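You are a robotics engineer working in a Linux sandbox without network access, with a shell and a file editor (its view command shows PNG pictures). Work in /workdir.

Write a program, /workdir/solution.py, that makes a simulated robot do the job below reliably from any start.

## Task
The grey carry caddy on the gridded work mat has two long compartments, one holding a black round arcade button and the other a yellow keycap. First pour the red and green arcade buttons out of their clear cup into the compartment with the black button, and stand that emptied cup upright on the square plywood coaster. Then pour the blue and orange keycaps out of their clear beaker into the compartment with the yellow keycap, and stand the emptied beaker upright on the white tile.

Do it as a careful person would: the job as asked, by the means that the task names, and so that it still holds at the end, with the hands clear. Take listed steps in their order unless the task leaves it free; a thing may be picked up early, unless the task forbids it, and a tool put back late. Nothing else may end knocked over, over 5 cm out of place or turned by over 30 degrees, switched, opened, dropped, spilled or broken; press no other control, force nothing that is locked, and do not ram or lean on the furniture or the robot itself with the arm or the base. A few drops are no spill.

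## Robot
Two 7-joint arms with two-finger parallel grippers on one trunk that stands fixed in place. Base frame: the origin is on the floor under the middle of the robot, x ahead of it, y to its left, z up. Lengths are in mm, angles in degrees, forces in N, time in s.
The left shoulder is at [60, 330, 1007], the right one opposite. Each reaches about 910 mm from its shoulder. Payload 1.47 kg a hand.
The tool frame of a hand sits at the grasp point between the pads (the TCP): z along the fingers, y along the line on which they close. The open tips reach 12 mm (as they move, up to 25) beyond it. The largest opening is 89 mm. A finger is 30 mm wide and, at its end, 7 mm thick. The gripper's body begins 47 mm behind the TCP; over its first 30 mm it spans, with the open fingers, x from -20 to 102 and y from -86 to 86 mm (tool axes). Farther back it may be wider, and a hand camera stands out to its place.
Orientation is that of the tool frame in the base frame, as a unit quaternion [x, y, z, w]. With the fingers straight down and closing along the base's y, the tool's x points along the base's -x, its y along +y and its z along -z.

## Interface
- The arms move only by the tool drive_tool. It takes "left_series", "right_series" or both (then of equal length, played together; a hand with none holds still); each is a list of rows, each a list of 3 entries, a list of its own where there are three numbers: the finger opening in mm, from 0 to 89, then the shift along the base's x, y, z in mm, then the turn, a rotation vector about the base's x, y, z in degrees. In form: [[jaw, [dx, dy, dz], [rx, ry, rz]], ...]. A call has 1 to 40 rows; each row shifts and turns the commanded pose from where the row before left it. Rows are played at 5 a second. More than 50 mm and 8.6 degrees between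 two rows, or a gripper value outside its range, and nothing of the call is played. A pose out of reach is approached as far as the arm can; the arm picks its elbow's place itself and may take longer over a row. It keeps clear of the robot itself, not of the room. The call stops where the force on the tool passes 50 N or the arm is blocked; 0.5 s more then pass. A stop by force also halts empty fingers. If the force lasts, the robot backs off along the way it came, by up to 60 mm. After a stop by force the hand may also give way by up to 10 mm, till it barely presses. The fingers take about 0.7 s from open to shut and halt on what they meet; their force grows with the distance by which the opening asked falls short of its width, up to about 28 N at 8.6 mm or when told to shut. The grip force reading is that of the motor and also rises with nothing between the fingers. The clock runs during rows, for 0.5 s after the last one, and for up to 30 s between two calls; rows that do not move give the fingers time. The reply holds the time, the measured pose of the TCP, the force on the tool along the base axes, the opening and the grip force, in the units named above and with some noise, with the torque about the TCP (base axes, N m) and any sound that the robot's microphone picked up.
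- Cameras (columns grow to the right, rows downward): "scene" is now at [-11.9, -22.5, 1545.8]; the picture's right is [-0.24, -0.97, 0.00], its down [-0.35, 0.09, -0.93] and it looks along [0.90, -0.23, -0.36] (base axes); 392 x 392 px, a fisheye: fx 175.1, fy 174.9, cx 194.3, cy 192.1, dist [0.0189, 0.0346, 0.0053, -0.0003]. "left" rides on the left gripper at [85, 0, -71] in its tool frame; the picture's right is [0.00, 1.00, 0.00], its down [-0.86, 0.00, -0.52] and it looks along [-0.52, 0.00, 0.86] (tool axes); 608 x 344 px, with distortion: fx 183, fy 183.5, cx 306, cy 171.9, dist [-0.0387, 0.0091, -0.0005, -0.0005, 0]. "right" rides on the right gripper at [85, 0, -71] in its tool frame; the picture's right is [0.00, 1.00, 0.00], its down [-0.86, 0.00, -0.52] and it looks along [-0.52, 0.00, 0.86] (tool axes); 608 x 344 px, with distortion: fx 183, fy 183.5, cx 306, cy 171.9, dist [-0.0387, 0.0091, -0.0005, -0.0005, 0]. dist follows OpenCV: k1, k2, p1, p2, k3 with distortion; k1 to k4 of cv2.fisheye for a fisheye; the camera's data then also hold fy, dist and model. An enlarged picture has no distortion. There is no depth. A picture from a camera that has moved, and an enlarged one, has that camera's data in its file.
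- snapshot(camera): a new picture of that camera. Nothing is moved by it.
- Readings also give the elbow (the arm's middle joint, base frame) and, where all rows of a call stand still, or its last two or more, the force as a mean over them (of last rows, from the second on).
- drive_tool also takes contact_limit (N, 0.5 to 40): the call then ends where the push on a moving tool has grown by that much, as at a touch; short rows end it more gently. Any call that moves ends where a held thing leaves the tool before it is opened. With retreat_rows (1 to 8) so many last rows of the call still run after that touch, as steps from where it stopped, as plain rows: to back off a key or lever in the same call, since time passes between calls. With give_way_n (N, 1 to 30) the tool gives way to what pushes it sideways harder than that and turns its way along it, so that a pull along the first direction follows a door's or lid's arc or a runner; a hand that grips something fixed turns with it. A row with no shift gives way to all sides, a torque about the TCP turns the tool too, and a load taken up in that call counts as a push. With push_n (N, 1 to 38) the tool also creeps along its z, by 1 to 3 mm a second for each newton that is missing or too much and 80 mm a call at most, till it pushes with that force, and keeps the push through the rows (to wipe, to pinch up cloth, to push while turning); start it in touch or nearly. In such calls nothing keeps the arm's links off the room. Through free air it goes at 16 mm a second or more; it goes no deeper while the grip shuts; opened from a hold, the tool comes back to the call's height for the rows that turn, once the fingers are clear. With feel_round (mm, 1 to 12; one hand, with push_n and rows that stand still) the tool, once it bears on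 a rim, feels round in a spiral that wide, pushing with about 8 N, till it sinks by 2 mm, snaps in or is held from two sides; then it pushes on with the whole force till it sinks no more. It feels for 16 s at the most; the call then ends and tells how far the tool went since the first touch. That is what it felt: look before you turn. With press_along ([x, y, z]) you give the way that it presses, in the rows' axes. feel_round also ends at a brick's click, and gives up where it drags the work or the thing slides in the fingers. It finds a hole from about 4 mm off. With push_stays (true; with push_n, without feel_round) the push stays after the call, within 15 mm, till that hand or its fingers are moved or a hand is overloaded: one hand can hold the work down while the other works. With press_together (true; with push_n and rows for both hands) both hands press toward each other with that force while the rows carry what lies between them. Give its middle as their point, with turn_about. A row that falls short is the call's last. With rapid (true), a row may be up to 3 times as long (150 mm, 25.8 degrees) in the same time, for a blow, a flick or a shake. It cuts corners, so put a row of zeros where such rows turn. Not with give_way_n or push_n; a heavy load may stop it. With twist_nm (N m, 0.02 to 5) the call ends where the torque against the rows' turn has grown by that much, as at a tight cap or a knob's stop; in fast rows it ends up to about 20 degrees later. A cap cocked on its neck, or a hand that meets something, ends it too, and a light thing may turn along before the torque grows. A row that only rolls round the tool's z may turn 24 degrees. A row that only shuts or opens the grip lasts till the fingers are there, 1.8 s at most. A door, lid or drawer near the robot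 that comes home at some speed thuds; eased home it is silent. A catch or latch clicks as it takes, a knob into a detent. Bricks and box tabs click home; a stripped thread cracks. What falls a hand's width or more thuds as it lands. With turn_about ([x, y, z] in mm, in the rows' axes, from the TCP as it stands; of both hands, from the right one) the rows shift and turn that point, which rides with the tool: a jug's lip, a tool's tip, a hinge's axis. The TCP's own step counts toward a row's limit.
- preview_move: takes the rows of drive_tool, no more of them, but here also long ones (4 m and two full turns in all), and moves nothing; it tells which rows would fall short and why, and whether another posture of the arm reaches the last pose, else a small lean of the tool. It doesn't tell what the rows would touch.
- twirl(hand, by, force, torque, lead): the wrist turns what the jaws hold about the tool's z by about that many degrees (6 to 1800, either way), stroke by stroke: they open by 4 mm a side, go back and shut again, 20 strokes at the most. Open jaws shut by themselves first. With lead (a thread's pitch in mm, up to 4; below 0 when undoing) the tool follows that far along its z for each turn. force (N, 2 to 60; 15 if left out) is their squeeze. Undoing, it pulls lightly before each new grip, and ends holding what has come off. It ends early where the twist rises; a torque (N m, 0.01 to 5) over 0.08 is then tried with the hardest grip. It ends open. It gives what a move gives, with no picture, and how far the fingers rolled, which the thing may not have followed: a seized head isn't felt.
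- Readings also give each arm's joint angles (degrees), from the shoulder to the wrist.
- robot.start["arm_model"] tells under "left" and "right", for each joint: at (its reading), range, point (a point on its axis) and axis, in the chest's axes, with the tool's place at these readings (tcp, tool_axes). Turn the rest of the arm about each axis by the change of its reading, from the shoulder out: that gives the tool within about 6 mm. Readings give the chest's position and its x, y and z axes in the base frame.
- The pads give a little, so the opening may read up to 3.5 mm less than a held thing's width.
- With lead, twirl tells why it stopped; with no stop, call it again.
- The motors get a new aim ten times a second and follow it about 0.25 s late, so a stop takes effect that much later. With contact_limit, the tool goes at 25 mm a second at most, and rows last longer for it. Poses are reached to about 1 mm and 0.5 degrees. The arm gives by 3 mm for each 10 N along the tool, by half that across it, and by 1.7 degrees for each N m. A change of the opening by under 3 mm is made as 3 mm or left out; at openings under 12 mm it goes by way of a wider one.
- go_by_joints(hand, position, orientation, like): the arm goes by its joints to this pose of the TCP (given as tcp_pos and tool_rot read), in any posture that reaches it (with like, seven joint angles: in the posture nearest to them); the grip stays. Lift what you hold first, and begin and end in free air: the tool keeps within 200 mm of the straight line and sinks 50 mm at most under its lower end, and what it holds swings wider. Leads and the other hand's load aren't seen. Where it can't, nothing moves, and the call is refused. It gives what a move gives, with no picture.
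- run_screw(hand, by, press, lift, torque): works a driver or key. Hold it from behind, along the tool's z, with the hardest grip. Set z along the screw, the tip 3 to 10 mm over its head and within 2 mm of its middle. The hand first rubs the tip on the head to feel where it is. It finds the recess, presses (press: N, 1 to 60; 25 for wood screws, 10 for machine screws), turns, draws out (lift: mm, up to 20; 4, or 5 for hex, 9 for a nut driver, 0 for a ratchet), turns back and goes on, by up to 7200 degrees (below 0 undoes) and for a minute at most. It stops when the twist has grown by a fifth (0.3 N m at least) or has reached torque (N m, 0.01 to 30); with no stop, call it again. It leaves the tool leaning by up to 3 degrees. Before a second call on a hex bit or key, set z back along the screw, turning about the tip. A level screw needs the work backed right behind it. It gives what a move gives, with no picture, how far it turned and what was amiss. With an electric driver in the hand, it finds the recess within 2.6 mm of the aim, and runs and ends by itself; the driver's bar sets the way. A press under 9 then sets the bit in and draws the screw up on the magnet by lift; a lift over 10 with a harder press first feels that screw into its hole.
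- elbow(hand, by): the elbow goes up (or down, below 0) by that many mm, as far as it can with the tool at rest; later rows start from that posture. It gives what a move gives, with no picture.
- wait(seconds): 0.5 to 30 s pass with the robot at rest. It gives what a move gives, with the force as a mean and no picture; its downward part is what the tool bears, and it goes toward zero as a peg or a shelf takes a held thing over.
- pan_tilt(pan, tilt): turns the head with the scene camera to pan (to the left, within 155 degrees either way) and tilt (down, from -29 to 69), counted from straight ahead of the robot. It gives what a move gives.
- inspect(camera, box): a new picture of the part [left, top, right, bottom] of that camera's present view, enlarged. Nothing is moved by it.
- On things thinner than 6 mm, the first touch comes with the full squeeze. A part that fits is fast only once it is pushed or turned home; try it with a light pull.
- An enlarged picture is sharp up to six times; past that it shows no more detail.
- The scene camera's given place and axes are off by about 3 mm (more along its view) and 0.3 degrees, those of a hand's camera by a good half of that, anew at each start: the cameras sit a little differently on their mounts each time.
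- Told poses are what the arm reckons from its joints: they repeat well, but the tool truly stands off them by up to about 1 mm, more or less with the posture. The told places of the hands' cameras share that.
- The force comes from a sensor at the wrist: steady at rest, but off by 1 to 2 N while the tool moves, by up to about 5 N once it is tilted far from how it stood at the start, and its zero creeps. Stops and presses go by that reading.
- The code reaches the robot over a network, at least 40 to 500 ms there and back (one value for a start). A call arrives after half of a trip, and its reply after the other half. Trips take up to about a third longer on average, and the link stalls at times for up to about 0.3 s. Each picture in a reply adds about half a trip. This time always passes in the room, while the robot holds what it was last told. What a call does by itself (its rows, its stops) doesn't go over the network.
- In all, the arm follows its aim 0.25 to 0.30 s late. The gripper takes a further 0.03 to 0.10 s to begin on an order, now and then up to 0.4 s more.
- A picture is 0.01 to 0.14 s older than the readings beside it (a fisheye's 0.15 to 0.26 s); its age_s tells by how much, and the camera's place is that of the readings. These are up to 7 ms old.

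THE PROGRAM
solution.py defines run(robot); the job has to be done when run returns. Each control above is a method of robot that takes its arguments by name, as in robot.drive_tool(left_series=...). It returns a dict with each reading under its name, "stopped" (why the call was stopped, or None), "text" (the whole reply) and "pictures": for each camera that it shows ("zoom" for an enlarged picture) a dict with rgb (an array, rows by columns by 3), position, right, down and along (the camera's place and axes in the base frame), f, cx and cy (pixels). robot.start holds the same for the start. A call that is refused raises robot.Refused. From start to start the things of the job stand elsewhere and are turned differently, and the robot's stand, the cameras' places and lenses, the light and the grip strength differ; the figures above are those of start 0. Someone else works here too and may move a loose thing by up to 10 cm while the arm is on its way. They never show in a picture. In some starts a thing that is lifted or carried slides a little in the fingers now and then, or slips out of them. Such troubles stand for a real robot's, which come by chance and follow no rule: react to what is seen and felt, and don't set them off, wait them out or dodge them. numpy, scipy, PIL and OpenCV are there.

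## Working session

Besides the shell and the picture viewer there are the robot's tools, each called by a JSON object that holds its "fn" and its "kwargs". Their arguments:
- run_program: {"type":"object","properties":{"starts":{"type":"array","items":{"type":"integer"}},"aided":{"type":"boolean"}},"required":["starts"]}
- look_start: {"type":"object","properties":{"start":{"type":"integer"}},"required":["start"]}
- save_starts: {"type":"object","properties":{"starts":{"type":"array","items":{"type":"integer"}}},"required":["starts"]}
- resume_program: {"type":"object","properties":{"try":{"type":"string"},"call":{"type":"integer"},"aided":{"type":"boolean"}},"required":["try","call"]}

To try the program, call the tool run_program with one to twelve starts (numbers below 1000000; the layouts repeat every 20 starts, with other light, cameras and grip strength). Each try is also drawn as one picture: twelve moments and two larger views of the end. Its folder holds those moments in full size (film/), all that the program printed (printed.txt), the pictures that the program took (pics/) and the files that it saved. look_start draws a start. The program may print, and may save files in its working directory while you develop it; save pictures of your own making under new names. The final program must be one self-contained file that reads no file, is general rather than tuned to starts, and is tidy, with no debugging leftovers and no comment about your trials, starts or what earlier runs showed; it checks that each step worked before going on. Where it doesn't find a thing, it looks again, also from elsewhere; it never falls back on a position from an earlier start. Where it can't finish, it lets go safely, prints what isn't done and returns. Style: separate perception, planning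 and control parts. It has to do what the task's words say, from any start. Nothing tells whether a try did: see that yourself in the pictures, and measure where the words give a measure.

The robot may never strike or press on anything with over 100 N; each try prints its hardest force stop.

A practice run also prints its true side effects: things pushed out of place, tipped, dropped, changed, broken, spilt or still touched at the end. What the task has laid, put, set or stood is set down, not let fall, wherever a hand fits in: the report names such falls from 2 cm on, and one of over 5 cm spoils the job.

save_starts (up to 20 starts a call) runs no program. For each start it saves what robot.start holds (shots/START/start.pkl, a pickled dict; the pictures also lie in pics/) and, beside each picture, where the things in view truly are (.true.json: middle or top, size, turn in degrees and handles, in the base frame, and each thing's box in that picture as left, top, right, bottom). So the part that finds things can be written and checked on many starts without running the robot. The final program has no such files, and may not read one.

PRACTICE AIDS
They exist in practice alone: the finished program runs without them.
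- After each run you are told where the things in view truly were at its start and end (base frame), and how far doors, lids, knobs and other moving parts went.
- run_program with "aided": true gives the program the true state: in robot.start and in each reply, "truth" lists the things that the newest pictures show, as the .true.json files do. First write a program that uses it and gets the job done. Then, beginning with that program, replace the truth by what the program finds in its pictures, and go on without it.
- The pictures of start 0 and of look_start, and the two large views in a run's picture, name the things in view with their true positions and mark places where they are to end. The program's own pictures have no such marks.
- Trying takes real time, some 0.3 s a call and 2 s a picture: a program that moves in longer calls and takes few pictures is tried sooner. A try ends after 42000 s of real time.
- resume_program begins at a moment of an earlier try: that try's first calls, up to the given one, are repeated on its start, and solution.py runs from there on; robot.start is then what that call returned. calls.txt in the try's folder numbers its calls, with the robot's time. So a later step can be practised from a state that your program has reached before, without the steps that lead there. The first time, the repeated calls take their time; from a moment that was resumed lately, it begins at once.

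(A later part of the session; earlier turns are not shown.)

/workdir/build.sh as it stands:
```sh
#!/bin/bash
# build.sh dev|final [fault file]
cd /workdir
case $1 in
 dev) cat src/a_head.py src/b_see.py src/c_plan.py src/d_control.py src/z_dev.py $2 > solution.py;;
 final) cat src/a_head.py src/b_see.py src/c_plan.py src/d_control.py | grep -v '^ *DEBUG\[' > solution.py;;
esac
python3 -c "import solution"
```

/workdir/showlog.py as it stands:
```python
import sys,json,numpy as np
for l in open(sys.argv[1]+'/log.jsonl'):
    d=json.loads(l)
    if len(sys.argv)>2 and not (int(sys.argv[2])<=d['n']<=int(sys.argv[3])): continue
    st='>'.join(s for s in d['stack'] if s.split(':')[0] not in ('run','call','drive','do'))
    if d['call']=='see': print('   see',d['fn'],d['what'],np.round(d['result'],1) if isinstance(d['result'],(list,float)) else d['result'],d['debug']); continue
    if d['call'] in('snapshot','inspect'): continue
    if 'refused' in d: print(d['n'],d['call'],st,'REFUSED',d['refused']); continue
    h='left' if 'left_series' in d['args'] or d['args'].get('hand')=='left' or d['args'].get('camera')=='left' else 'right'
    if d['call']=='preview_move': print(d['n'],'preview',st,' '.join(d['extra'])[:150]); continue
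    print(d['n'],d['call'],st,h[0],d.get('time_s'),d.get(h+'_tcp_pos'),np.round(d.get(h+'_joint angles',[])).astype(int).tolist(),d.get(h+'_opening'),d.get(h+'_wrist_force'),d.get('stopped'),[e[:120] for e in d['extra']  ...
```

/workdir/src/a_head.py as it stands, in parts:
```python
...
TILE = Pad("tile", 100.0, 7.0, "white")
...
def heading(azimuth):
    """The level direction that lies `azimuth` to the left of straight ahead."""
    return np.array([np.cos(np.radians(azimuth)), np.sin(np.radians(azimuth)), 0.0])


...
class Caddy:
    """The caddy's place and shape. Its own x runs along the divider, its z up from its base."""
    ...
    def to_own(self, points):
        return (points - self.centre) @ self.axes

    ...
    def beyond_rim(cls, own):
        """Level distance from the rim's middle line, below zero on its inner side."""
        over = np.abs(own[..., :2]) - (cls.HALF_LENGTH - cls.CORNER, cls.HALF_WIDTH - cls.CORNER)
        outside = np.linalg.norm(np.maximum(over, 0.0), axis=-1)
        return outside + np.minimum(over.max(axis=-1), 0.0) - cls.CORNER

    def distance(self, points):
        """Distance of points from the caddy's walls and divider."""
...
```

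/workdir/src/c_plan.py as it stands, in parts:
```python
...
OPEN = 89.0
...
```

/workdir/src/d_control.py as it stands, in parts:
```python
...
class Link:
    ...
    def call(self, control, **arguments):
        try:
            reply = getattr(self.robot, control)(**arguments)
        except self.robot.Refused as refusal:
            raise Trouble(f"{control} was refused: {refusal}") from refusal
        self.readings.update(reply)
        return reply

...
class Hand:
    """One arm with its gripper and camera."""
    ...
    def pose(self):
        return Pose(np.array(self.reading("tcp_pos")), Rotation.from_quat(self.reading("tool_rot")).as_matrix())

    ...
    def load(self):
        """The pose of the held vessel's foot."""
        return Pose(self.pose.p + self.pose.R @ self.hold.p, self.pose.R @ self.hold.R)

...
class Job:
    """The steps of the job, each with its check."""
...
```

{"fn": "run_program", "kwargs": {"starts": [42,23,24,25,26,27,28,29,30,31,32,33], "aided": false}}

```text
start 42: the program ran to its end; ended at 246 s after 123 calls; force stops 0; side effects: none; picture: runs/010_start42/film.png
truly, at the start (base frame, mm): empty measuring cup middle [655.0, -469.0, 856.0], turned -90.0 degrees; caddy top [700.0, -248.0, 817.0], turned 0.0 degrees; arcade button middle [655.0, -456.0, 827.0], turned -90.0 degrees; arcade button middle [655.0, -482.0, 827.0], turned -90.0 degrees; plywood coaster middle [520.0, -633.0, 815.0], turned -49.0 degrees; lab beaker middle [668.0, 71.0, 860.0], turned 0.0 degrees; caddy top [700.0, -131.0, 817.0], turned 0.0 degrees; transfer tile middle [529.0, 51.0, 816.0], turned -98.0 degrees
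truly, at the end (base frame, mm): empty measuring cup middle [521.0, -634.0, 861.0], turned -100.0 degrees; caddy top [700.0, -248.0, 817.0], turned 0.0 degrees; arcade button middle [602.0, -211.0, 827.0], turned 12.0 degrees; arcade button middle [651.0, -232.0, 827.0], turned -177.0 degrees; plywood coaster middle [520.0, -633.0, 815.0], turned -49.0 degrees; lab beaker middle [526.0, 54.0, 867.0], turned -10.0 degrees; caddy top [700.0, -131.0, 817.0], turned 0.0 degrees; keycap middle [604.0, -152.0, 826.0], turned -115.0 degrees; keycap middle [565.0, -143.0, 826.0], turned -53.0 degrees; transfer tile middle [529.0, 51.0, 816.0], turned -98.0 degrees; carry caddy middle [700.0, -189.0, 918.0], turned 0.0 degrees
truly, parts that move: end cabinet first drawer slides from 0 (shut) to 383 (open) mm: 0 at the start, 0 to 0 on the way, 0 at the end; wide cabinet first drawer slides from 0 (shut) to 317 (open) mm: 0 at the start, 0 to 0 on the way, 0 at the end; middle cabinet first drawer slides from 0 (shut) to 383 (open) mm: 0 at the start, 0 to 0 on the way, 0 at the end

start 23: the program ran to its end; ended at 174 s after 106 calls; force stops 0; side effects: none; picture: runs/010_start23/film.png
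truly, at the start (base frame, mm): empty measuring cup middle [653.0, -230.0, 856.0], turned -90.0 degrees; caddy top [698.0, -9.0, 817.0], turned 0.0 degrees; arcade button middle [653.0, -217.0, 827.0], turned -90.0 degrees; arcade button middle [653.0, -243.0, 827.0], turned -90.0 degrees; plywood coaster middle [531.0, -299.0, 815.0], turned -72.0 degrees; lab beaker middle [666.0, 310.0, 860.0], turned 0.0 degrees; caddy top [698.0, 108.0, 817.0], turned 0.0 degrees; transfer tile middle [588.0, 446.0, 816.0], turned 132.0 degrees
truly, at the end (base frame, mm): empty measuring cup middle [536.0, -295.0, 861.0], turned -85.0 degrees; caddy top [698.0, -9.0, 817.0], turned 0.0 degrees; plywood coaster middle [531.0, -299.0, 815.0], turned -72.0 degrees; lab beaker middle [590.0, 445.0, 867.0], turned 15.0 degrees; caddy top [698.0, 108.0, 817.0], turned 0.0 degrees; keycap middle [637.0, 124.0, 822.0], turned -47.0 degrees; keycap middle [608.0, 85.0, 822.0], turned -155.0 degrees; transfer tile middle [588.0, 446.0, 816.0], turned 132.0 degrees
truly, parts that move: wide cabinet first drawer slides from 0 (shut) to 317 (open) mm: 0 at the start, 0 to 0 on the way, 0 at the end; middle cabinet first drawer slides from 0 (shut) to 383 (open) mm: 0 at the start, 0 to 0 on the way, 0 at the end; middle cabinet second drawer slides from 0 (shut) to 383 (open) mm: -0 at the start, -0 to -0 on the way, -0 at the end

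start 24: the program ran to its end; ended at 190 s after 109 calls; force stops 0; side effects: none; picture: runs/010_start24/film.png
truly, at the start (base frame, mm): empty measuring cup middle [655.0, -208.0, 856.0], turned -90.0 degrees; caddy top [700.0, 13.0, 817.0], turned 0.0 degrees; arcade button middle [655.0, -195.0, 827.0], turned -90.0 degrees; arcade button middle [655.0, -221.0, 827.0], turned -90.0 degrees; plywood coaster middle [625.0, -366.0, 815.0], turned -109.0 degrees; lab beaker middle [668.0, 332.0, 860.0], turned 0.0 degrees; caddy top [700.0, 130.0, 817.0], turned 0.0 degrees; transfer tile middle [639.0, 482.0, 816.0], turned 151.0 degrees
truly, at the end (base frame, mm): empty measuring cup middle [624.0, -366.0, 861.0], turned -107.0 degrees; caddy top [700.0, 13.0, 817.0], turned 0.0 degrees; arcade button middle [660.0, -22.0, 827.0], turned -51.0 degrees; arcade button middle [561.0, 23.0, 827.0], turned 114.0 degrees; plywood coaster middle [625.0, -366.0, 815.0], turned -109.0 degrees; lab beaker middle [639.0, 481.0, 867.0], turned 14.0 degrees; caddy top [700.0, 130.0, 817.0], turned 0.0 degrees; keycap middle [606.0, 161.0, 822.0], turned 144.0 degrees; keycap middle [571.0, 121.0, 822.0], turned -39.0 degrees; transfer tile middle [639.0, 482.0, 816.0], turned 151.0 degrees
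truly, parts that move: wide cabinet first drawer slides from 0 (shut) to 317 (open) mm: 0 at the start, 0 to 0 on the way, 0 at the end; middle cabinet first drawer slides from 0 (shut) to 383 (open) mm: 0 at the start, 0 to 0 on the way, 0 at the end; middle cabinet second drawer slides from 0 (shut) to 383 (open) mm: -0 at the start, -0 to -0 on the way, -0 at the end

start 25: the program ran to its end; ended at 179 s after 103 calls; force stops 0; side effects: none; picture: runs/010_start25/film.png
truly, at the start (base frame, mm): empty measuring cup middle [575.0, -280.0, 856.0], turned -90.0 degrees; caddy top [620.0, -59.0, 817.0], turned 0.0 degrees; arcade button middle [575.0, -267.0, 827.0], turned -90.0 degrees; arcade button middle [575.0, -293.0, 827.0], turned -90.0 degrees; plywood coaster middle [450.0, -276.0, 815.0], turned -75.0 degrees; lab beaker middle [588.0, 260.0, 860.0], turned 0.0 degrees; caddy top [620.0, 58.0, 817.0], turned 0.0 degrees; transfer tile middle [518.0, 381.0, 816.0], turned -120.0 degrees
truly, at the end (base frame, mm): empty measuring cup middle [453.0, -272.0, 861.0], turned -84.0 degrees; caddy top [620.0, -59.0, 817.0], turned 0.0 degrees; arcade button middle [607.0, -32.0, 827.0], turned -142.0 degrees; plywood coaster middle [450.0, -276.0, 815.0], turned -75.0 degrees; lab beaker middle [518.0, 381.0, 867.0], turned 11.0 degrees; caddy top [620.0, 58.0, 817.0], turned 0.0 degrees; keycap middle [486.0, 50.0, 822.0], turned 166.0 degrees; keycap middle [482.0, 75.0, 822.0], turned -16.0 degrees; transfer tile middle [518.0, 381.0, 816.0], turned -120.0 degrees
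truly, parts that move: wide cabinet first drawer slides from 0 (shut) to 317 (open) mm: 0 at the start, 0 to 0 on the way, 0 at the end; middle cabinet first drawer slides from 0 (shut) to 383 (open) mm: 0 at the start, 0 to 0 on the way, 0 at the end; middle cabinet second drawer slides from 0 (shut) to 383 (open) mm: -0 at the start, -0 to -0 on the way, -0 at the end

start 26: the program ran to its end; ended at 234 s after 133 calls; force stops 0; side effects: none; picture: runs/010_start26/film.png
truly, at the start (base frame, mm): empty measuring cup middle [575.0, -280.0, 856.0], turned -90.0 degrees; caddy top [620.0, -59.0, 817.0], turned 0.0 degrees; arcade button middle [575.0, -267.0, 827.0], turned -90.0 degrees; arcade button middle [575.0, -293.0, 827.0], turned -90.0 degrees; plywood coaster middle [444.0, -316.0, 815.0], turned -170.0 degrees; lab beaker middle [588.0, 260.0, 860.0], turned 0.0 degrees; caddy top [620.0, 58.0, 817.0], turned 0.0 degrees; transfer tile middle [448.0, 249.0, 816.0], turned -168.0 degrees
truly, at the end (base frame, mm): empty measuring cup middle [442.0, -315.0, 861.0], turned -84.0 degrees; caddy top [620.0, -59.0, 817.0], turned 0.0 degrees; arcade button middle [535.0, -70.0, 827.0], turned -23.0 degrees; plywood coaster middle [444.0, -316.0, 815.0], turned -170.0 degrees; lab beaker middle [443.0, 255.0, 867.0], turned -3.0 degrees; caddy top [620.0, 58.0, 817.0], turned 0.0 degrees; keycap middle [475.0, 71.0, 822.0], turned -173.0 degrees; keycap middle [479.0, 93.0, 822.0], turned -21.0 degrees; transfer tile middle [448.0, 249.0, 816.0], turned -168.0 degrees
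truly, parts that move: wide cabinet first drawer slides from 0 (shut) to 317 (open) mm: 0 at the start, 0 to 0 on the way, 0 at the end; middle cabinet first drawer slides from 0 (shut) to 383 (open) mm: 0 at the start, 0 to 0 on the way, 0 at the end; middle cabinet second drawer slides from 0 (shut) to 383 (open) mm: -0 at the start, -0 to -0 on the way, -0 at the end
Trying again, because the beaker is no longer between the fingers.

start 27: the program ran to its end; ended at 202 s after 115 calls; force stops 0; side effects: none; picture: runs/010_start27/film.png
truly, at the start (base frame, mm): empty measuring cup middle [655.0, -404.0, 856.0], turned -90.0 degrees; caddy top [700.0, -183.0, 817.0], turned 0.0 degrees; arcade button middle [655.0, -391.0, 827.0], turned -90.0 degrees; arcade button middle [655.0, -417.0, 827.0], turned -90.0 degrees; plywood coaster middle [681.0, -511.0, 815.0], turned 0.0 degrees; lab beaker middle [668.0, 136.0, 860.0], turned 0.0 degrees; caddy top [700.0, -66.0, 817.0], turned 0.0 degrees; transfer tile middle [539.0, 174.0, 816.0], turned 79.0 degrees
truly, at the end (base frame, mm): empty measuring cup middle [679.0, -511.0, 861.0], turned -89.0 degrees; caddy top [700.0, -183.0, 817.0], turned 0.0 degrees; arcade button middle [585.0, -206.0, 827.0], turned 97.0 degrees; arcade button middle [562.0, -148.0, 827.0], turned 80.0 degrees; plywood coaster middle [681.0, -511.0, 815.0], turned 0.0 degrees; lab beaker middle [538.0, 175.0, 867.0], turned -1.0 degrees; caddy top [700.0, -66.0, 817.0], turned 0.0 degrees; keycap middle [591.0, -63.0, 826.0], turned 59.0 degrees; keycap middle [554.0, -56.0, 822.0], turned -77.0 degrees; transfer tile middle [539.0, 174.0, 816.0], turned 79.0 degrees
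truly, parts that move: wide cabinet first drawer slides from 0 (shut) to 317 (open) mm: 0 at the start, 0 to 0 on the way, 0 at the end; end cabinet first drawer slides from 0 (shut) to 383 (open) mm: 0 at the start, 0 to 0 on the way, 0 at the end; middle cabinet first drawer slides from 0 (shut) to 383 (open) mm: 0 at the start, 0 to 0 on the way, 0 at the end

start 28: the program ran to its end; ended at 171 s after 103 calls; force stops 0; side effects: none; picture: runs/010_start28/film.png
truly, at the start (base frame, mm): empty measuring cup middle [655.0, -225.0, 856.0], turned -90.0 degrees; caddy top [700.0, -4.0, 817.0], turned 0.0 degrees; arcade button middle [655.0, -212.0, 827.0], turned -90.0 degrees; arcade button middle [655.0, -238.0, 827.0], turned -90.0 degrees; plywood coaster middle [550.0, -178.0, 815.0], turned -91.0 degrees; lab beaker middle [668.0, 315.0, 860.0], turned 0.0 degrees; caddy top [700.0, 113.0, 817.0], turned 0.0 degrees; transfer tile middle [550.0, 462.0, 816.0], turned -55.0 degrees
truly, at the end (base frame, mm): empty measuring cup middle [554.0, -173.0, 861.0], turned -83.0 degrees; caddy top [700.0, -4.0, 817.0], turned 0.0 degrees; arcade button middle [560.0, -10.0, 827.0], turned -34.0 degrees; plywood coaster middle [550.0, -178.0, 815.0], turned -90.0 degrees; lab beaker middle [556.0, 459.0, 867.0], turned 12.0 degrees; caddy top [700.0, 113.0, 817.0], turned 0.0 degrees; keycap middle [561.0, 103.0, 822.0], turned -96.0 degrees; keycap middle [764.0, 72.0, 822.0], turned 85.0 degrees; transfer tile middle [550.0, 462.0, 816.0], turned -55.0 degrees
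truly, parts that move: wide cabinet first drawer slides from 0 (shut) to 317 (open) mm: 0 at the start, 0 to 0 on the way, 0 at the end; middle cabinet first drawer slides from 0 (shut) to 383 (open) mm: 0 at the start, 0 to 0 on the way, 0 at the end; middle cabinet second drawer slides from 0 (shut) to 383 (open) mm: -0 at the start, -0 to -0 on the way, -0 at the end

start 29: the program ran to its end; ended at 167 s after 103 calls; force stops 0; side effects: none; picture: runs/010_start29/film.png
truly, at the start (base frame, mm): empty measuring cup middle [705.0, -276.0, 856.0], turned -90.0 degrees; caddy top [750.0, -55.0, 817.0], turned 0.0 degrees; arcade button middle [705.0, -263.0, 827.0], turned -90.0 degrees; arcade button middle [705.0, -289.0, 827.0], turned -90.0 degrees; plywood coaster middle [576.0, -388.0, 815.0], turned 160.0 degrees; lab beaker middle [718.0, 264.0, 860.0], turned 0.0 degrees; caddy top [750.0, 62.0, 817.0], turned 0.0 degrees; transfer tile middle [570.0, 273.0, 816.0], turned 1.0 degrees
truly, at the end (base frame, mm): empty measuring cup middle [583.0, -385.0, 861.0], turned -104.0 degrees; caddy top [750.0, -55.0, 817.0], turned 0.0 degrees; arcade button middle [678.0, -93.0, 827.0], turned -21.0 degrees; plywood coaster middle [576.0, -388.0, 815.0], turned 160.0 degrees; lab beaker middle [576.0, 270.0, 867.0], turned 9.0 degrees; caddy top [750.0, 62.0, 817.0], turned 0.0 degrees; keycap middle [666.0, 35.0, 826.0], turned 59.0 degrees; keycap middle [659.0, 79.0, 822.0], turned 58.0 degrees; transfer tile middle [570.0, 273.0, 816.0], turned 1.0 degrees
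truly, parts that move: wide cabinet first drawer slides from 0 (shut) to 317 (open) mm: 0 at the start, 0 to 0 on the way, 0 at the end; end cabinet first drawer slides from 0 (shut) to 383 (open) mm: 0 at the start, 0 to 0 on the way, 0 at the end; middle cabinet first drawer slides from 0 (shut) to 383 (open) mm: 0 at the start, 0 to 0 on the way, 0 at the end; middle cabinet second drawer slides from 0 (shut) to 383 (open) mm: -0 at the start, -0 to -0 on the way, -0 at the end

start 30: the program ran to its end; ended at 210 s after 103 calls; force stops 0; side effects: none; picture: runs/010_start30/film.png
truly, at the start (base frame, mm): empty measuring cup middle [655.0, -347.0, 856.0], turned -90.0 degrees; caddy top [700.0, -126.0, 817.0], turned 0.0 degrees; arcade button middle [655.0, -334.0, 827.0], turned -90.0 degrees; arcade button middle [655.0, -360.0, 827.0], turned -90.0 degrees; plywood coaster middle [521.0, -449.0, 815.0], turned 30.0 degrees; lab beaker middle [668.0, 193.0, 860.0], turned 0.0 degrees; caddy top [700.0, -9.0, 817.0], turned 0.0 degrees; transfer tile middle [569.0, 356.0, 816.0], turned 5.0 degrees
truly, at the end (base frame, mm): empty measuring cup middle [520.0, -450.0, 861.0], turned -95.0 degrees; caddy top [700.0, -126.0, 817.0], turned 0.0 degrees; arcade button middle [629.0, -97.0, 827.0], turned -114.0 degrees; plywood coaster middle [521.0, -449.0, 815.0], turned 30.0 degrees; lab beaker middle [568.0, 356.0, 867.0], turned 8.0 degrees; caddy top [700.0, -9.0, 817.0], turned 0.0 degrees; keycap middle [642.0, -8.0, 822.0], turned 107.0 degrees; keycap middle [579.0, 13.0, 822.0], turned 38.0 degrees; transfer tile middle [569.0, 356.0, 816.0], turned 5.0 degrees
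truly, parts that move: wide cabinet first drawer slides from 0 (shut) to 317 (open) mm: 0 at the start, 0 to 0 on the way, 0 at the end; middle cabinet first drawer slides from 0 (shut) to 383 (open) mm: 0 at the start, 0 to 0 on the way, 0 at the end; middle cabinet second drawer slides from 0 (shut) to 383 (open) mm: -0 at the start, -0 to -0 on the way, -0 at the end

start 31: the program ran to its end; ended at 186 s after 103 calls; force stops 0; side effects: none; picture: runs/010_start31/film.png
truly, at the start (base frame, mm): empty measuring cup middle [705.0, -459.0, 856.0], turned -90.0 degrees; caddy top [750.0, -238.0, 817.0], turned 0.0 degrees; arcade button middle [705.0, -446.0, 827.0], turned -90.0 degrees; arcade button middle [705.0, -472.0, 827.0], turned -90.0 degrees; plywood coaster middle [595.0, -553.0, 815.0], turned -116.0 degrees; lab beaker middle [718.0, 81.0, 860.0], turned 0.0 degrees; caddy top [750.0, -121.0, 817.0], turned 0.0 degrees; transfer tile middle [698.0, 243.0, 816.0], turned 67.0 degrees
truly, at the end (base frame, mm): empty measuring cup middle [599.0, -550.0, 861.0], turned -86.0 degrees; caddy top [750.0, -238.0, 817.0], turned 0.0 degrees; arcade button middle [654.0, -224.0, 827.0], turned 2.0 degrees; arcade button middle [745.0, -246.0, 827.0], turned -27.0 degrees; plywood coaster middle [595.0, -553.0, 815.0], turned -116.0 degrees; lab beaker middle [701.0, 239.0, 867.0], turned 13.0 degrees; caddy top [750.0, -121.0, 817.0], turned 0.0 degrees; keycap middle [687.0, -80.0, 822.0], turned 163.0 degrees; keycap middle [614.0, -116.0, 822.0], turned 176.0 degrees; transfer tile middle [698.0, 243.0, 816.0], turned 67.0 degrees
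truly, parts that move: end cabinet first drawer slides from 0 (shut) to 383 (open) mm: 0 at the start, 0 to 0 on the way, 0 at the end; wide cabinet first drawer slides from 0 (shut) to 317 (open) mm: 0 at the start, 0 to 0 on the way, 0 at the end; middle cabinet first drawer slides from 0 (shut) to 383 (open) mm: 0 at the start, 0 to 0 on the way, 0 at the end; middle cabinet second drawer slides from 0 (shut) to 383 (open) mm: -0 at the start, -0 to -0 on the way, -0 at the end

start 32: the program ran to its end; ended at 178 s after 103 calls; force stops 0; side effects: none; picture: runs/010_start32/film.png
truly, at the start (base frame, mm): empty measuring cup middle [655.0, -330.0, 856.0], turned -90.0 degrees; caddy top [700.0, -109.0, 817.0], turned 0.0 degrees; arcade button middle [655.0, -317.0, 827.0], turned -90.0 degrees; arcade button middle [655.0, -343.0, 827.0], turned -90.0 degrees; plywood coaster middle [693.0, -452.0, 815.0], turned -33.0 degrees; lab beaker middle [668.0, 210.0, 860.0], turned 0.0 degrees; caddy top [700.0, 8.0, 817.0], turned 0.0 degrees; transfer tile middle [684.0, 343.0, 816.0], turned -34.0 degrees
truly, at the end (base frame, mm): empty measuring cup middle [694.0, -452.0, 861.0], turned -103.0 degrees; caddy top [700.0, -109.0, 817.0], turned 0.0 degrees; arcade button middle [625.0, -70.0, 827.0], turned -83.0 degrees; plywood coaster middle [693.0, -452.0, 815.0], turned -33.0 degrees; lab beaker middle [683.0, 342.0, 867.0], turned 12.0 degrees; caddy top [700.0, 8.0, 817.0], turned 0.0 degrees; keycap middle [563.0, -12.0, 822.0], turned -112.0 degrees; keycap middle [591.0, 25.0, 826.0], turned 60.0 degrees; transfer tile middle [684.0, 343.0, 816.0], turned -34.0 degrees
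truly, parts that move: wide cabinet first drawer slides from 0 (shut) to 317 (open) mm: 0 at the start, 0 to 0 on the way, 0 at the end; end cabinet first drawer slides from 0 (shut) to 383 (open) mm: 0 at the start, 0 to 0 on the way, 0 at the end; middle cabinet first drawer slides from 0 (shut) to 383 (open) mm: 0 at the start, 0 to 0 on the way, 0 at the end; middle cabinet second drawer slides from 0 (shut) to 383 (open) mm: -0 at the start, -0 to -0 on the way, -0 at the end

start 33: the program ran to its end; ended at 185 s after 103 calls; force stops 0; side effects: none; picture: runs/010_start33/film.png
truly, at the start (base frame, mm): empty measuring cup middle [697.0, -280.0, 856.0], turned -90.0 degrees; caddy top [742.0, -59.0, 817.0], turned 0.0 degrees; arcade button middle [697.0, -267.0, 827.0], turned -90.0 degrees; arcade button middle [697.0, -293.0, 827.0], turned -90.0 degrees; plywood coaster middle [563.0, -426.0, 815.0], turned 16.0 degrees; lab beaker middle [710.0, 260.0, 860.0], turned 0.0 degrees; caddy top [742.0, 58.0, 817.0], turned 0.0 degrees; transfer tile middle [725.0, 455.0, 816.0], turned 38.0 degrees
truly, at the end (base frame, mm): empty measuring cup middle [562.0, -427.0, 861.0], turned -100.0 degrees; caddy top [742.0, -59.0, 817.0], turned 0.0 degrees; arcade button middle [616.0, -72.0, 827.0], turned -155.0 degrees; arcade button middle [651.0, -85.0, 827.0], turned -163.0 degrees; plywood coaster middle [563.0, -426.0, 815.0], turned 16.0 degrees; lab beaker middle [721.0, 454.0, 867.0], turned 19.0 degrees; caddy top [742.0, 58.0, 817.0], turned 0.0 degrees; keycap middle [629.0, 99.0, 822.0], turned -174.0 degrees; keycap middle [676.0, 94.0, 822.0], turned -78.0 degrees; transfer tile middle [725.0, 455.0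, 816.0], turned 38.0 degrees
truly, parts that move: wide cabinet first drawer slides from 0 (shut) to 317 (open) mm: 0 at the start, 0 to 0 on the way, 0 at the end; middle cabinet first drawer slides from 0 (shut) to 383 (open) mm: 0 at the start, 0 to 0 on the way, 0 at the end; middle cabinet second drawer slides from 0 (shut) to 383 (open) mm: -0 at the start, -0 to -0 on the way, -0 at the end
```

```bash
cd /workdir && cat > margins.py <<'EOF'
import sys,json,numpy as np
for r in sys.argv[1:]:
    L=[json.loads(l) for l in open(r+'/log.jsonl')]; S=[d for d in L if d['call']=='see']
    def f(fn): return [d for d in S if d['fn']==fn]
    r2=lambda v: round(float(v),2)
    o=[r[5:].ljust(12),'T',f('find_table')[0]['result'],'cad',r2(min(d['debug']['score'] for d in f('find_caddy'))),
       'side',[d['debug']['score'] for d in f('find_black_side')],
       'pad',[max(d['debug']['score']) if d['result'] else -max(d['debug']['score']) for d in f('find_pad')],
       'ves',[d['debug']['score'][1] if d['result'] else -d['debug']['score'][1] for d in f('find_vessel')],
       'ev',min(d['debug']['score'][0] for d in f('find_vessel')),
       'hold',min(d['debug']['score'] for d in f('find_hold')),int(max(np.abs(d['debug']['change']).max() for d in f('find_hold'))),
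       'left',max(max(d['debug']['share']) for d in f('holds_pieces')),
       'pcs',[r2(d['result']) for d in f('piece_evidence') if d['what'][1] not in('black','yellow')]]
    print(*[str(x).replace(', ',' ').replace('0.','.') for x in o])
EOF
python3 margins.py runs/010_*
```

```text
010_start23  T 811.0 cad .4 side [-1.79] pad [.75 .74 .72 .38 .43 .61 .66 .64 .69 .6] ves [.6 .4 .49 .51 .41 .39 .52 .52 .6 .58 .47 .53] ev .87 hold .36 5 left .0 pcs [.6 .56 .9 .84]
010_start24  T 812.0 cad .28 side [-1.91] pad [.75 .74 .76 .55 .51 .61 .59 .68 .52] ves [.51 .39 .45 .43 .39 .43 .54 .59 .53 .52 .47] ev 1.0 hold .35 3 left .0 pcs [.5 .24 .91 .94]
010_start25  T 814.0 cad .45 side [-1.73] pad [.75 .78 .75 .64 .41 .5 .64 .7 .64] ves [.61 .42 .48 .42 .37 .44 .51 .52 .52 .49 .5] ev .8 hold .37 7 left .0 pcs [.58 .41 .9 .93]
010_start26  T 814.0 cad .35 side [-1.59] pad [.73 .73 .73 .54 .44 .63 .43 .59 .55] ves [.66 .43 .5 .44 .39 .46 .46 .53 .55 .32 .46 .49 .53 .53 .46] ev 1.0 hold .39 4 left .0 pcs [.75 .46 .91 .92]
010_start27  T 814.0 cad .3 side [-1.88] pad [.63 .7 .7 .54 .46 .66 .63 .68 .54] ves [.54 .3 .51 .42 .34 .37 .45 .46 .48 .51 .47] ev 1.0 hold .36 5 left .0 pcs [.44 .3 .72 .83]
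010_start28  T 809.0 cad .37 side [-1.68] pad [.73 .7 .74 .52 .52 .59 .5 .67 .63] ves [.61 .47 .47 .46 .39 .45 .55 .61 .54 .53 .49] ev .95 hold .36 5 left .0 pcs [.74 .5 .72 .97]
010_start29  T 811.0 cad .38 side [-1.57] pad [.7 .69 .7 .56 .29 .63 .52 .66 .4] ves [.54 .38 .47 .48 .4 .52 .57 .57 .52 .53 .43] ev 1.0 hold .33 15 left .0 pcs [.63 .97 .72 .82]
010_start30  T 814.0 cad .33 side [-1.43] pad [.71 .77 .72 .51 .44 .73 .71 .72 .49] ves [.54 .43 .47 .45 .37 .45 .51 .56 .5 .48 .45] ev 1.0 hold .41 5 left .0 pcs [.99 .51 .9 .94]
010_start31  T 81.0 cad .34 side [-1.19] pad [.71 .68 .68 .36 .31 .55 .38 .61 .51] ves [.54 .37 .41 .43 .35 .36 .44 .51 .52 .43 .45] ev 1.0 hold .3 9 left .0 pcs [.99 .43 .68 .85]
010_start32  T 811.0 cad .31 side [-1.66] pad [.72 .68 .73 .52 .41 .65 .61 .69 .6] ves [.55 .35 .49 .52 .36 .38 .45 .54 .53 .5 .47] ev 1.0 hold .36 3 left .0 pcs [.57 .62 .7 .79]
010_start33  T 814.0 cad .35 side [-1.84] pad [.71 .63 .33 .57 .27 .66 .63 .67 .47] ves [.57 .36 .49 .45 .41 .35 .55 .53 .53 .45 .5] ev 1.0 hold .33 15 left .0 pcs [.59 .49 .71 .82]
010_start42  T 813.0 cad .34 side [-1.08] pad [-.38 -.38 -.34 .62 .71 .69 .47 .3 .68 .58 .68 .46] ves [.57 .35 .42 .44 .38 .4 .44 .5 .53 .47 .46] ev 1.0 hold .33 3 left .0 pcs [.98 .55 .71 .78]
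```

```bash
cd /workdir && python3 showlog.py runs/010_start26 55 105 | cut -c1-330 | grep -v preview | sed -E 's/advance:[0-9]+>//; s/>move:[0-9]+//'
```

```text
56 drive_tool missing_pieces:1073>look_into:958>follow:850 r 111.4 [464.7, -68.1, 1109.0] [21, -19, 17, 122, -17, 52, 50] 88.9 [-0.5, -0.6, -0.2] None []
59 drive_tool missing_pieces:1073>look_into:961>park:995 r 113.4 [464.3, -68.3, 1144.4] [21, -19, 17, 116, -16, 58, 48] 88.9 [-0.5, -0.4, -0.1] None []
60 go_by_joints missing_pieces:1073>look_into:961>park:996>go_by_joints:865 r 116.3 [499.9, -380.3, 1202.1] [-10, -9, 0, 90, 6, 91, 146] 88.9 [-0.2, -0.6, -0.2] None []
   see piece_evidence [-1, 'red'] 0.8 {}
   see piece_evidence [-1, 'green'] 0.5 {}
62 drive_tool pick_up:1020><genexpr>:1020>approach:1004>follow:850 l 119.4 [532.0, 319.9, 961.5] [6, -11, -16, 140, 60, 40, 78] 88.9 [0.6, -0.2, 3.2] None []
   see find_vessel ['beaker'] [591. 260. 814.] {'score': [1.0, 0.46], 'z': -4.0}
64 drive_tool pick_up:1020><genexpr>:1020>approach:1007 l 122.9 [561.9, 291.7, 927.8] [9, -2, -14, 136, 69, 36, 72] 88.9 [0.6, 0.0, 3.2] None []
   see find_vessel ['beaker'] [590. 259. 814.] {'score': [1.0, 0.53], 'z': -4.0}
66 drive_tool pick_up:1020><genexpr>:1020>approach:1007 l 126.4 [586.9, 262.3, 887.6] [11, 7, -11, 132, 80, 33, 66] 88.9 [0.5, 0.0, 3.2] None []
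   see find_vessel ['beaker'] [591. 260. 814.] {'score': [1.0, 0.55], 'z': -4.0}
68 drive_tool pick_up:1022>grip:877>set_jaw:871 l 128.7 [586.9, 262.8, 887.9] [11, 7, -11, 132, 80, 33, 66] 68.4 [0.6, 0.1, 3.2] None []
69 drive_tool pick_up:1024>follow:850 l 130.5 [586.7, 262.8, 928.0] [11, 2, -12, 132, 71, 34, 75] 68.4 [0.6, 0.1, 1.7] None []
   see find_hold ['beaker'] [52.1  1.  56.9] {'score': 0.64, 'change': [3.0, 1.0, 1.0, -0.5]}
72 drive_tool pour:1062>bring_over:1044>carry:1032>follow:850 l 133.4 [586.7, 262.8, 1033.9] [10, -8, -11, 127, 52, 40, 96] 52.8 [0.6, 0.0, 3.0] stopped in row 5 (left hand): the held thing left the tool; the commanded pose is now the measured one []
73 drive_tool recover:1139>let_go:885>set_jaw:871 l 135.4 [586.8, 262.7, 1033.8] [10, -8, -11, 127, 52, 40, 96] 88.9 [0.5, -0.1, 3.0] None []
74 drive_tool recover:1139>let_go:888 l 137.8 [536.8, 317.5, 1108.2] [4, -20, -14, 126, 41, 54, 102] 88.9 [0.8, -0.3, 3.0] None []
75 drive_tool recover:1140>park:995 l 139.0 [536.4, 317.8, 1143.9] [3, -20, -14, 122, 39, 58, 106] 88.9 [0.7, -0.3, 2.9] None []
76 go_by_joints recover:1140>park:996>go_by_joints:865 l 140.8 [500.4, 379.5, 1202.7] [-12, -9, 2, 90, 6, 91, 145] 88.9 [0.5, -0.4, 0.7] None []
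77 pan_tilt recover:1141>locate_caddy:931>search:924>overview:912 r 142.1 [500.1, -380.0, 1202.2] [-10, -9, 0, 90, 6, 91, 146] 88.9 [-0.1, -0.7, 0.0] None []
   see find_caddy [] [618.  -2. 814.   0.] {'score': 0.3459569811820984}
81 pan_tilt recover:1142>locate_vessel:942>search:924>overview:912 r 145.1 [500.1, -380.0, 1202.2] [-10, -9, 0, 90, 6, 91, 146] 88.9 [-0.1, -0.7, 0.0] None []
   see find_vessel ['beaker'] [593. 255. 814.] {'score': [1.0, 0.32], 'z': 2.0}
86 drive_tool pick_up:1020><genexpr>:1020>approach:1004>follow:850 l 149.8 [540.1, 314.1, 961.7] [1, -9, -10, 138, 61, 41, 78] 88.9 [0.8, -0.3, 2.8] None []
   see find_vessel ['beaker'] [597. 256. 814.] {'score': [1.0, 0.46], 'z': -4.0}
88 drive_tool pick_up:1020><genexpr>:1020>approach:1007 l 153.1 [567.5, 287.7, 927.9] [4, -1, -8, 135, 69, 37, 73] 88.9 [0.9, -0.2, 3.1] None []
   see find_vessel ['beaker'] [597. 255. 814.] {'score': [1.0, 0.49], 'z': -4.0}
90 drive_tool pick_up:1020><genexpr>:1020>approach:1007 l 156.7 [594.9, 258.2, 888.1] [6, 9, -5, 130, 79, 33, 66] 88.9 [0.8, -0.3, 3.2] None []
   see find_vessel ['beaker'] [599. 256. 814.] {'score': [1.0, 0.53], 'z': -4.0}
92 drive_tool pick_up:1022>grip:877>set_jaw:871 l 159.0 [594.6, 258.6, 888.2] [6, 9, -6, 130, 79, 34, 65] 68.9 [0.4, -0.3, 3.0] None []
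93 drive_tool pick_up:1024>follow:850 l 160.8 [594.4, 258.6, 927.9] [6, 4, -6, 130, 72, 35, 74] 68.9 [0.7, 0.0, 1.7] None []
   see find_hold ['beaker'] [54.4  0.  55.6] {'score': 0.63, 'change': [4.0, 0.0, 1.0, 1.0]}
96 drive_tool pour:1062>bring_over:1044>carry:1032>follow:850 l 165.9 [615.6, 66.5, 1109.2] [13, 1, 7, 108, 42, 38, 119] 68.9 [1.0, 0.5, 2.1] None []
   see find_hold ['beaker'] [52.5  0.  56.5] {'score': 0.58, 'change': [3.0, 0.0, 1.0, 0.0]}
98 pan_tilt pour:1062>bring_over:1044>carry:1034>locate_caddy:931>search:924>overview:912 r 168.1 [500.2, -379.9, 1202.2] [-10, -9, 0, 90, 6, 91, 146] 88.9 [0.0, -0.6, 0.1] None []
   see find_caddy [] [ 6.20e+02 -2.00e+00  8.14e+02 -5.00e-01] {'score': 0.4136059880256653}
101 drive_tool pour:1062>bring_over:1044>carry:1032>follow:850 l 171.0 [615.5, 66.2, 1034.6] [13, 5, 8, 115, 52, 30, 107] 68.9 [0.6, -0.2, 2.2] None []
   see find_hold ['beaker'] [53.9  1.  56.1] {'score': 0.56, 'change': [4.0, 1.0, 1.0, 0.5]}
103 pan_tilt pour:1062>bring_over:1044>carry:1034>locate_caddy:931>search:924>overview:912 r 173.2 [500.1, -380.0, 1202.2] [-10, -9, 0, 90, 6, 91, 146] 88.9 [0.0, -0.8, 0.2] None []
   see find_caddy [] [618.  -2. 814.   0.] {'score': 0.4038967192173004}
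```

```bash
cd /workdir && cat > src/fault_a.py <<'EOF'

# ---- injected faults: beliefs are off by 10 cm
import zlib
RNG = None
def _off(size=100.0):
    a = RNG.uniform(0, 360); return size * heading(a)
_survey, _bring = Job.survey, Job.bring_over
def survey(self):
    global RNG
    RNG = np.random.default_rng(zlib.crc32(self.link.robot.start['pictures']['scene']['rgb'].tobytes()))
    _survey(self)
    for d in (self.scene.vessels, self.scene.pads):
        for k in d:
            while True:
                o = _off()
                if Caddy.beyond_rim(self.scene.caddy.to_own(d[k] + o)) > 70: break
            d[k] = d[k] + o; print('FAULT', k.name, o.round())
    self.faulted = set()
def bring_over(self, hand, task, tilt):
    if task not in self.faulted:
        self.faulted.add(task); o = _off(); c = self.scene.caddy
        if c.distance(hand.pose.p) - np.linalg.norm(o) < 60 and o[1] * (hand.pose.p[1] - c.centre[1]) > 0: o[1] *= -1
        self.scene.caddy = Caddy(c.centre + o, c.yaw + RNG.uniform(-10, 10)); print('FAULT caddy', o.round())
    return _bring(self, hand, task, tilt)
Job.survey, Job.bring_over = survey, bring_over
EOF
./build.sh dev src/fault_a.py
```

```text
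(no output)
```

{"fn": "run_program", "kwargs": {"starts": [34,35,36,37], "aided": true}}

```text
start 34: the program ran to its end; ended at 240 s after 131 calls; force stops 0; side effects: none; picture: runs/011_start34/film.png
truly, at the start (base frame, mm): empty measuring cup middle [655.0, -463.0, 856.0], turned -90.0 degrees; caddy top [700.0, -242.0, 817.0], turned 0.0 degrees; arcade button middle [655.0, -450.0, 827.0], turned -90.0 degrees; arcade button middle [655.0, -476.0, 827.0], turned -90.0 degrees; plywood coaster middle [528.0, -465.0, 815.0], turned 158.0 degrees; lab beaker middle [668.0, 77.0, 860.0], turned 0.0 degrees; caddy top [700.0, -125.0, 817.0], turned 0.0 degrees; transfer tile middle [565.0, 153.0, 816.0], turned 91.0 degrees
truly, at the end (base frame, mm): empty measuring cup middle [526.0, -467.0, 861.0], turned -83.0 degrees; caddy top [700.0, -242.0, 817.0], turned 0.0 degrees; arcade button middle [633.0, -240.0, 827.0], turned 164.0 degrees; arcade button middle [619.0, -220.0, 827.0], turned 51.0 degrees; plywood coaster middle [528.0, -465.0, 815.0], turned 158.0 degrees; lab beaker middle [564.0, 155.0, 867.0], turned -8.0 degrees; caddy top [700.0, -125.0, 817.0], turned 0.0 degrees; keycap middle [603.0, -128.0, 822.0], turned 75.0 degrees; keycap middle [572.0, -100.0, 822.0], turned -79.0 degrees; transfer tile middle [565.0, 153.0, 816.0], turned 91.0 degrees; carry caddy middle [700.0, -183.0, 918.0], turned 0.0 degrees
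truly, parts that move: end cabinet first drawer slides from 0 (shut) to 383 (open) mm: 0 at the start, 0 to 0 on the way, 0 at the end; wide cabinet first drawer slides from 0 (shut) to 317 (open) mm: 0 at the start, 0 to 0 on the way, 0 at the end; middle cabinet first drawer slides from 0 (shut) to 383 (open) mm: 0 at the start, 0 to 0 on the way, 0 at the end
FAULT cup [ 63. -78.   0.]
FAULT beaker [-78.  62.   0.]
FAULT coaster [-32.  95.   0.]
FAULT tile [-17.  99.   0.]
FAULT caddy [-65.  76.   0.]
FAULT caddy [-97. -25.   0.]

start 35: the program ran to its end; ended at 261 s after 137 calls; force stops 0; side effects: none; picture: runs/011_start35/film.png
truly, at the start (base frame, mm): empty measuring cup middle [584.0, -330.0, 856.0], turned -90.0 degrees; caddy top [629.0, -109.0, 817.0], turned 0.0 degrees; arcade button middle [584.0, -317.0, 827.0], turned -90.0 degrees; arcade button middle [584.0, -343.0, 827.0], turned -90.0 degrees; plywood coaster middle [629.0, -435.0, 815.0], turned -89.0 degrees; lab beaker middle [597.0, 210.0, 860.0], turned 0.0 degrees; caddy top [629.0, 8.0, 817.0], turned 0.0 degrees; transfer tile middle [445.0, 253.0, 816.0], turned -81.0 degrees
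truly, at the end (base frame, mm): empty measuring cup middle [632.0, -433.0, 861.0], turned -111.0 degrees; caddy top [629.0, -109.0, 817.0], turned 0.0 degrees; arcade button middle [574.0, -149.0, 827.0], turned 18.0 degrees; arcade button middle [488.0, -71.0, 827.0], turned -34.0 degrees; plywood coaster middle [629.0, -435.0, 815.0], turned -89.0 degrees; lab beaker middle [443.0, 247.0, 867.0], turned -27.0 degrees; caddy top [629.0, 8.0, 817.0], turned 0.0 degrees; keycap middle [524.0, -9.0, 822.0], turned 54.0 degrees; keycap middle [555.0, 47.0, 822.0], turned 24.0 degrees; transfer tile middle [445.0, 253.0, 816.0], turned -81.0 degrees
truly, parts that move: wide cabinet first drawer slides from 0 (shut) to 317 (open) mm: 0 at the start, 0 to 0 on the way, 0 at the end; middle cabinet first drawer slides from 0 (shut) to 383 (open) mm: 0 at the start, 0 to 0 on the way, 0 at the end; middle cabinet second drawer slides from 0 (shut) to 383 (open) mm: -0 at the start, -0 to -0 on the way, -0 at the end
FAULT cup [-53.  85.   0.]
FAULT beaker [-94. -34.   0.]
FAULT coaster [99. 11.  0.]
FAULT tile [-99.  10.   0.]
FAULT caddy [27. 96.  0.]
FAULT caddy [-32. -95.   0.]

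start 36: the program ran to its end; ended at 204 s after 134 calls; force stops 0; side effects: none; picture: runs/011_start36/film.png
truly, at the start (base frame, mm): empty measuring cup middle [655.0, -365.0, 856.0], turned -90.0 degrees; caddy top [700.0, -144.0, 817.0], turned 0.0 degrees; arcade button middle [655.0, -352.0, 827.0], turned -90.0 degrees; arcade button middle [655.0, -378.0, 827.0], turned -90.0 degrees; plywood coaster middle [521.0, -323.0, 815.0], turned -153.0 degrees; lab beaker middle [668.0, 175.0, 860.0], turned 0.0 degrees; caddy top [700.0, -27.0, 817.0], turned 0.0 degrees; transfer tile middle [531.0, 208.0, 816.0], turned -55.0 degrees
truly, at the end (base frame, mm): empty measuring cup middle [523.0, -323.0, 861.0], turned -75.0 degrees; caddy top [700.0, -144.0, 817.0], turned 0.0 degrees; arcade button middle [557.0, -104.0, 827.0], turned 10.0 degrees; arcade button middle [553.0, -134.0, 827.0], turned 105.0 degrees; plywood coaster middle [521.0, -323.0, 815.0], turned -153.0 degrees; lab beaker middle [532.0, 205.0, 867.0], turned -11.0 degrees; caddy top [700.0, -27.0, 817.0], turned 0.0 degrees; keycap middle [588.0, -45.0, 822.0], turned 19.0 degrees; keycap middle [601.0, 4.0, 822.0], turned -14.0 degrees; transfer tile middle [531.0, 208.0, 816.0], turned -55.0 degrees
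truly, parts that move: wide cabinet first drawer slides from 0 (shut) to 317 (open) mm: 0 at the start, 0 to 0 on the way, 0 at the end; middle cabinet first drawer slides from 0 (shut) to 383 (open) mm: 0 at the start, 0 to 0 on the way, 0 at the end
FAULT cup [-97. -23.   0.]
FAULT beaker [-92. -39.   0.]
FAULT coaster [-24. -97.   0.]
FAULT tile [-61.  79.   0.]
FAULT caddy [82. 57.  0.]
FAULT caddy [ 45. -89.   0.]

start 37: the program ran to its end; ended at 207 s after 137 calls; force stops 0; side effects: none; picture: runs/011_start37/film.png
truly, at the start (base frame, mm): empty measuring cup middle [655.0, -421.0, 856.0], turned -90.0 degrees; caddy top [700.0, -200.0, 817.0], turned 0.0 degrees; arcade button middle [655.0, -408.0, 827.0], turned -90.0 degrees; arcade button middle [655.0, -434.0, 827.0], turned -90.0 degrees; plywood coaster middle [536.0, -429.0, 815.0], turned 154.0 degrees; lab beaker middle [668.0, 119.0, 860.0], turned 0.0 degrees; caddy top [700.0, -83.0, 817.0], turned 0.0 degrees; transfer tile middle [540.0, 192.0, 816.0], turned 66.0 degrees
truly, at the end (base frame, mm): empty measuring cup middle [541.0, -427.0, 861.0], turned -83.0 degrees; caddy top [700.0, -200.0, 817.0], turned 0.0 degrees; arcade button middle [610.0, -209.0, 827.0], turned -65.0 degrees; arcade button middle [690.0, -225.0, 827.0], turned -98.0 degrees; plywood coaster middle [536.0, -429.0, 815.0], turned 154.0 degrees; lab beaker middle [538.0, 194.0, 867.0], turned 2.0 degrees; caddy top [700.0, -83.0, 817.0], turned 0.0 degrees; keycap middle [552.0, -64.0, 822.0], turned 55.0 degrees; keycap middle [614.0, -54.0, 826.0], turned 68.0 degrees; transfer tile middle [540.0, 192.0, 816.0], turned 66.0 degrees; carry caddy middle [700.0, -141.0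, 918.0], turned 0.0 degrees
truly, parts that move: wide cabinet first drawer slides from 0 (shut) to 317 (open) mm: 0 at the start, 0 to 0 on the way, 0 at the end; end cabinet first drawer slides from 0 (shut) to 383 (open) mm: 0 at the start, 0 to 0 on the way, 0 at the end; middle cabinet first drawer slides from 0 (shut) to 383 (open) mm: 0 at the start, 0 to 0 on the way, 0 at the end
FAULT cup [-74.  67.   0.]
FAULT beaker [67. 74.  0.]
FAULT coaster [ 99. -17.   0.]
FAULT tile [ 11. -99.   0.]
FAULT caddy [85. 52.  0.]
FAULT caddy [ 91. -41.   0.]
```

```bash
cd /workdir && cat > src/fault_b.py <<'EOF'

# ---- injected faults: drops, sticking pieces, a pad that is gone
import zlib
STATE = {}
_survey, _vwl, _holds, _fpad = Job.survey, Hand.view_with_load, holds_pieces, find_pad
def survey(self):
    _survey(self); STATE.update(job=self, mode=int(self.scene.caddy.centre[0] > 720), looks={}, sticks=0)
    print('FAULT mode', STATE['mode'])
def drop(hand):
    print('FAULT drop', hand.vessel.name, 'from', hand.load.p.round())
    hand.link.call('drive_tool', **{f'{hand.side}_series': [[89., [0.] * 3, [0.] * 3]] * 3 + [[hand.jaw, [0.] * 3, [0.] * 3]] * 0})
def view_with_load(self):
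    view = _vwl(self)
    if any(f.name == 'hover_over' for f in traceback.extract_stack()):
        n = STATE['looks'][self.vessel] = STATE['looks'].get(self.vessel, 0) + 1
        if (STATE['mode'], self.vessel.name, n) in ((0, 'cup', 2), (0, 'beaker', 1), (1, 'cup', 1)):
            drop(self); self.jaw = OPEN
    return view
def holds_pieces(view, vessel, load):
    if STATE['mode'] == 0 and STATE['sticks'] % 3 < 2:
        STATE['sticks'] += 1; return True
    STATE['sticks'] += 1
    return _holds(view, vessel, load)
def find_pad(views, pad, *a, **k):
    return None if STATE.get('mode') == 1 and pad == TILE else _fpad(views, pad, *a, **k)
Job.survey, Hand.view_with_load = survey, view_with_load
EOF
./build.sh dev src/fault_b.py
```

```text
(no output)
```

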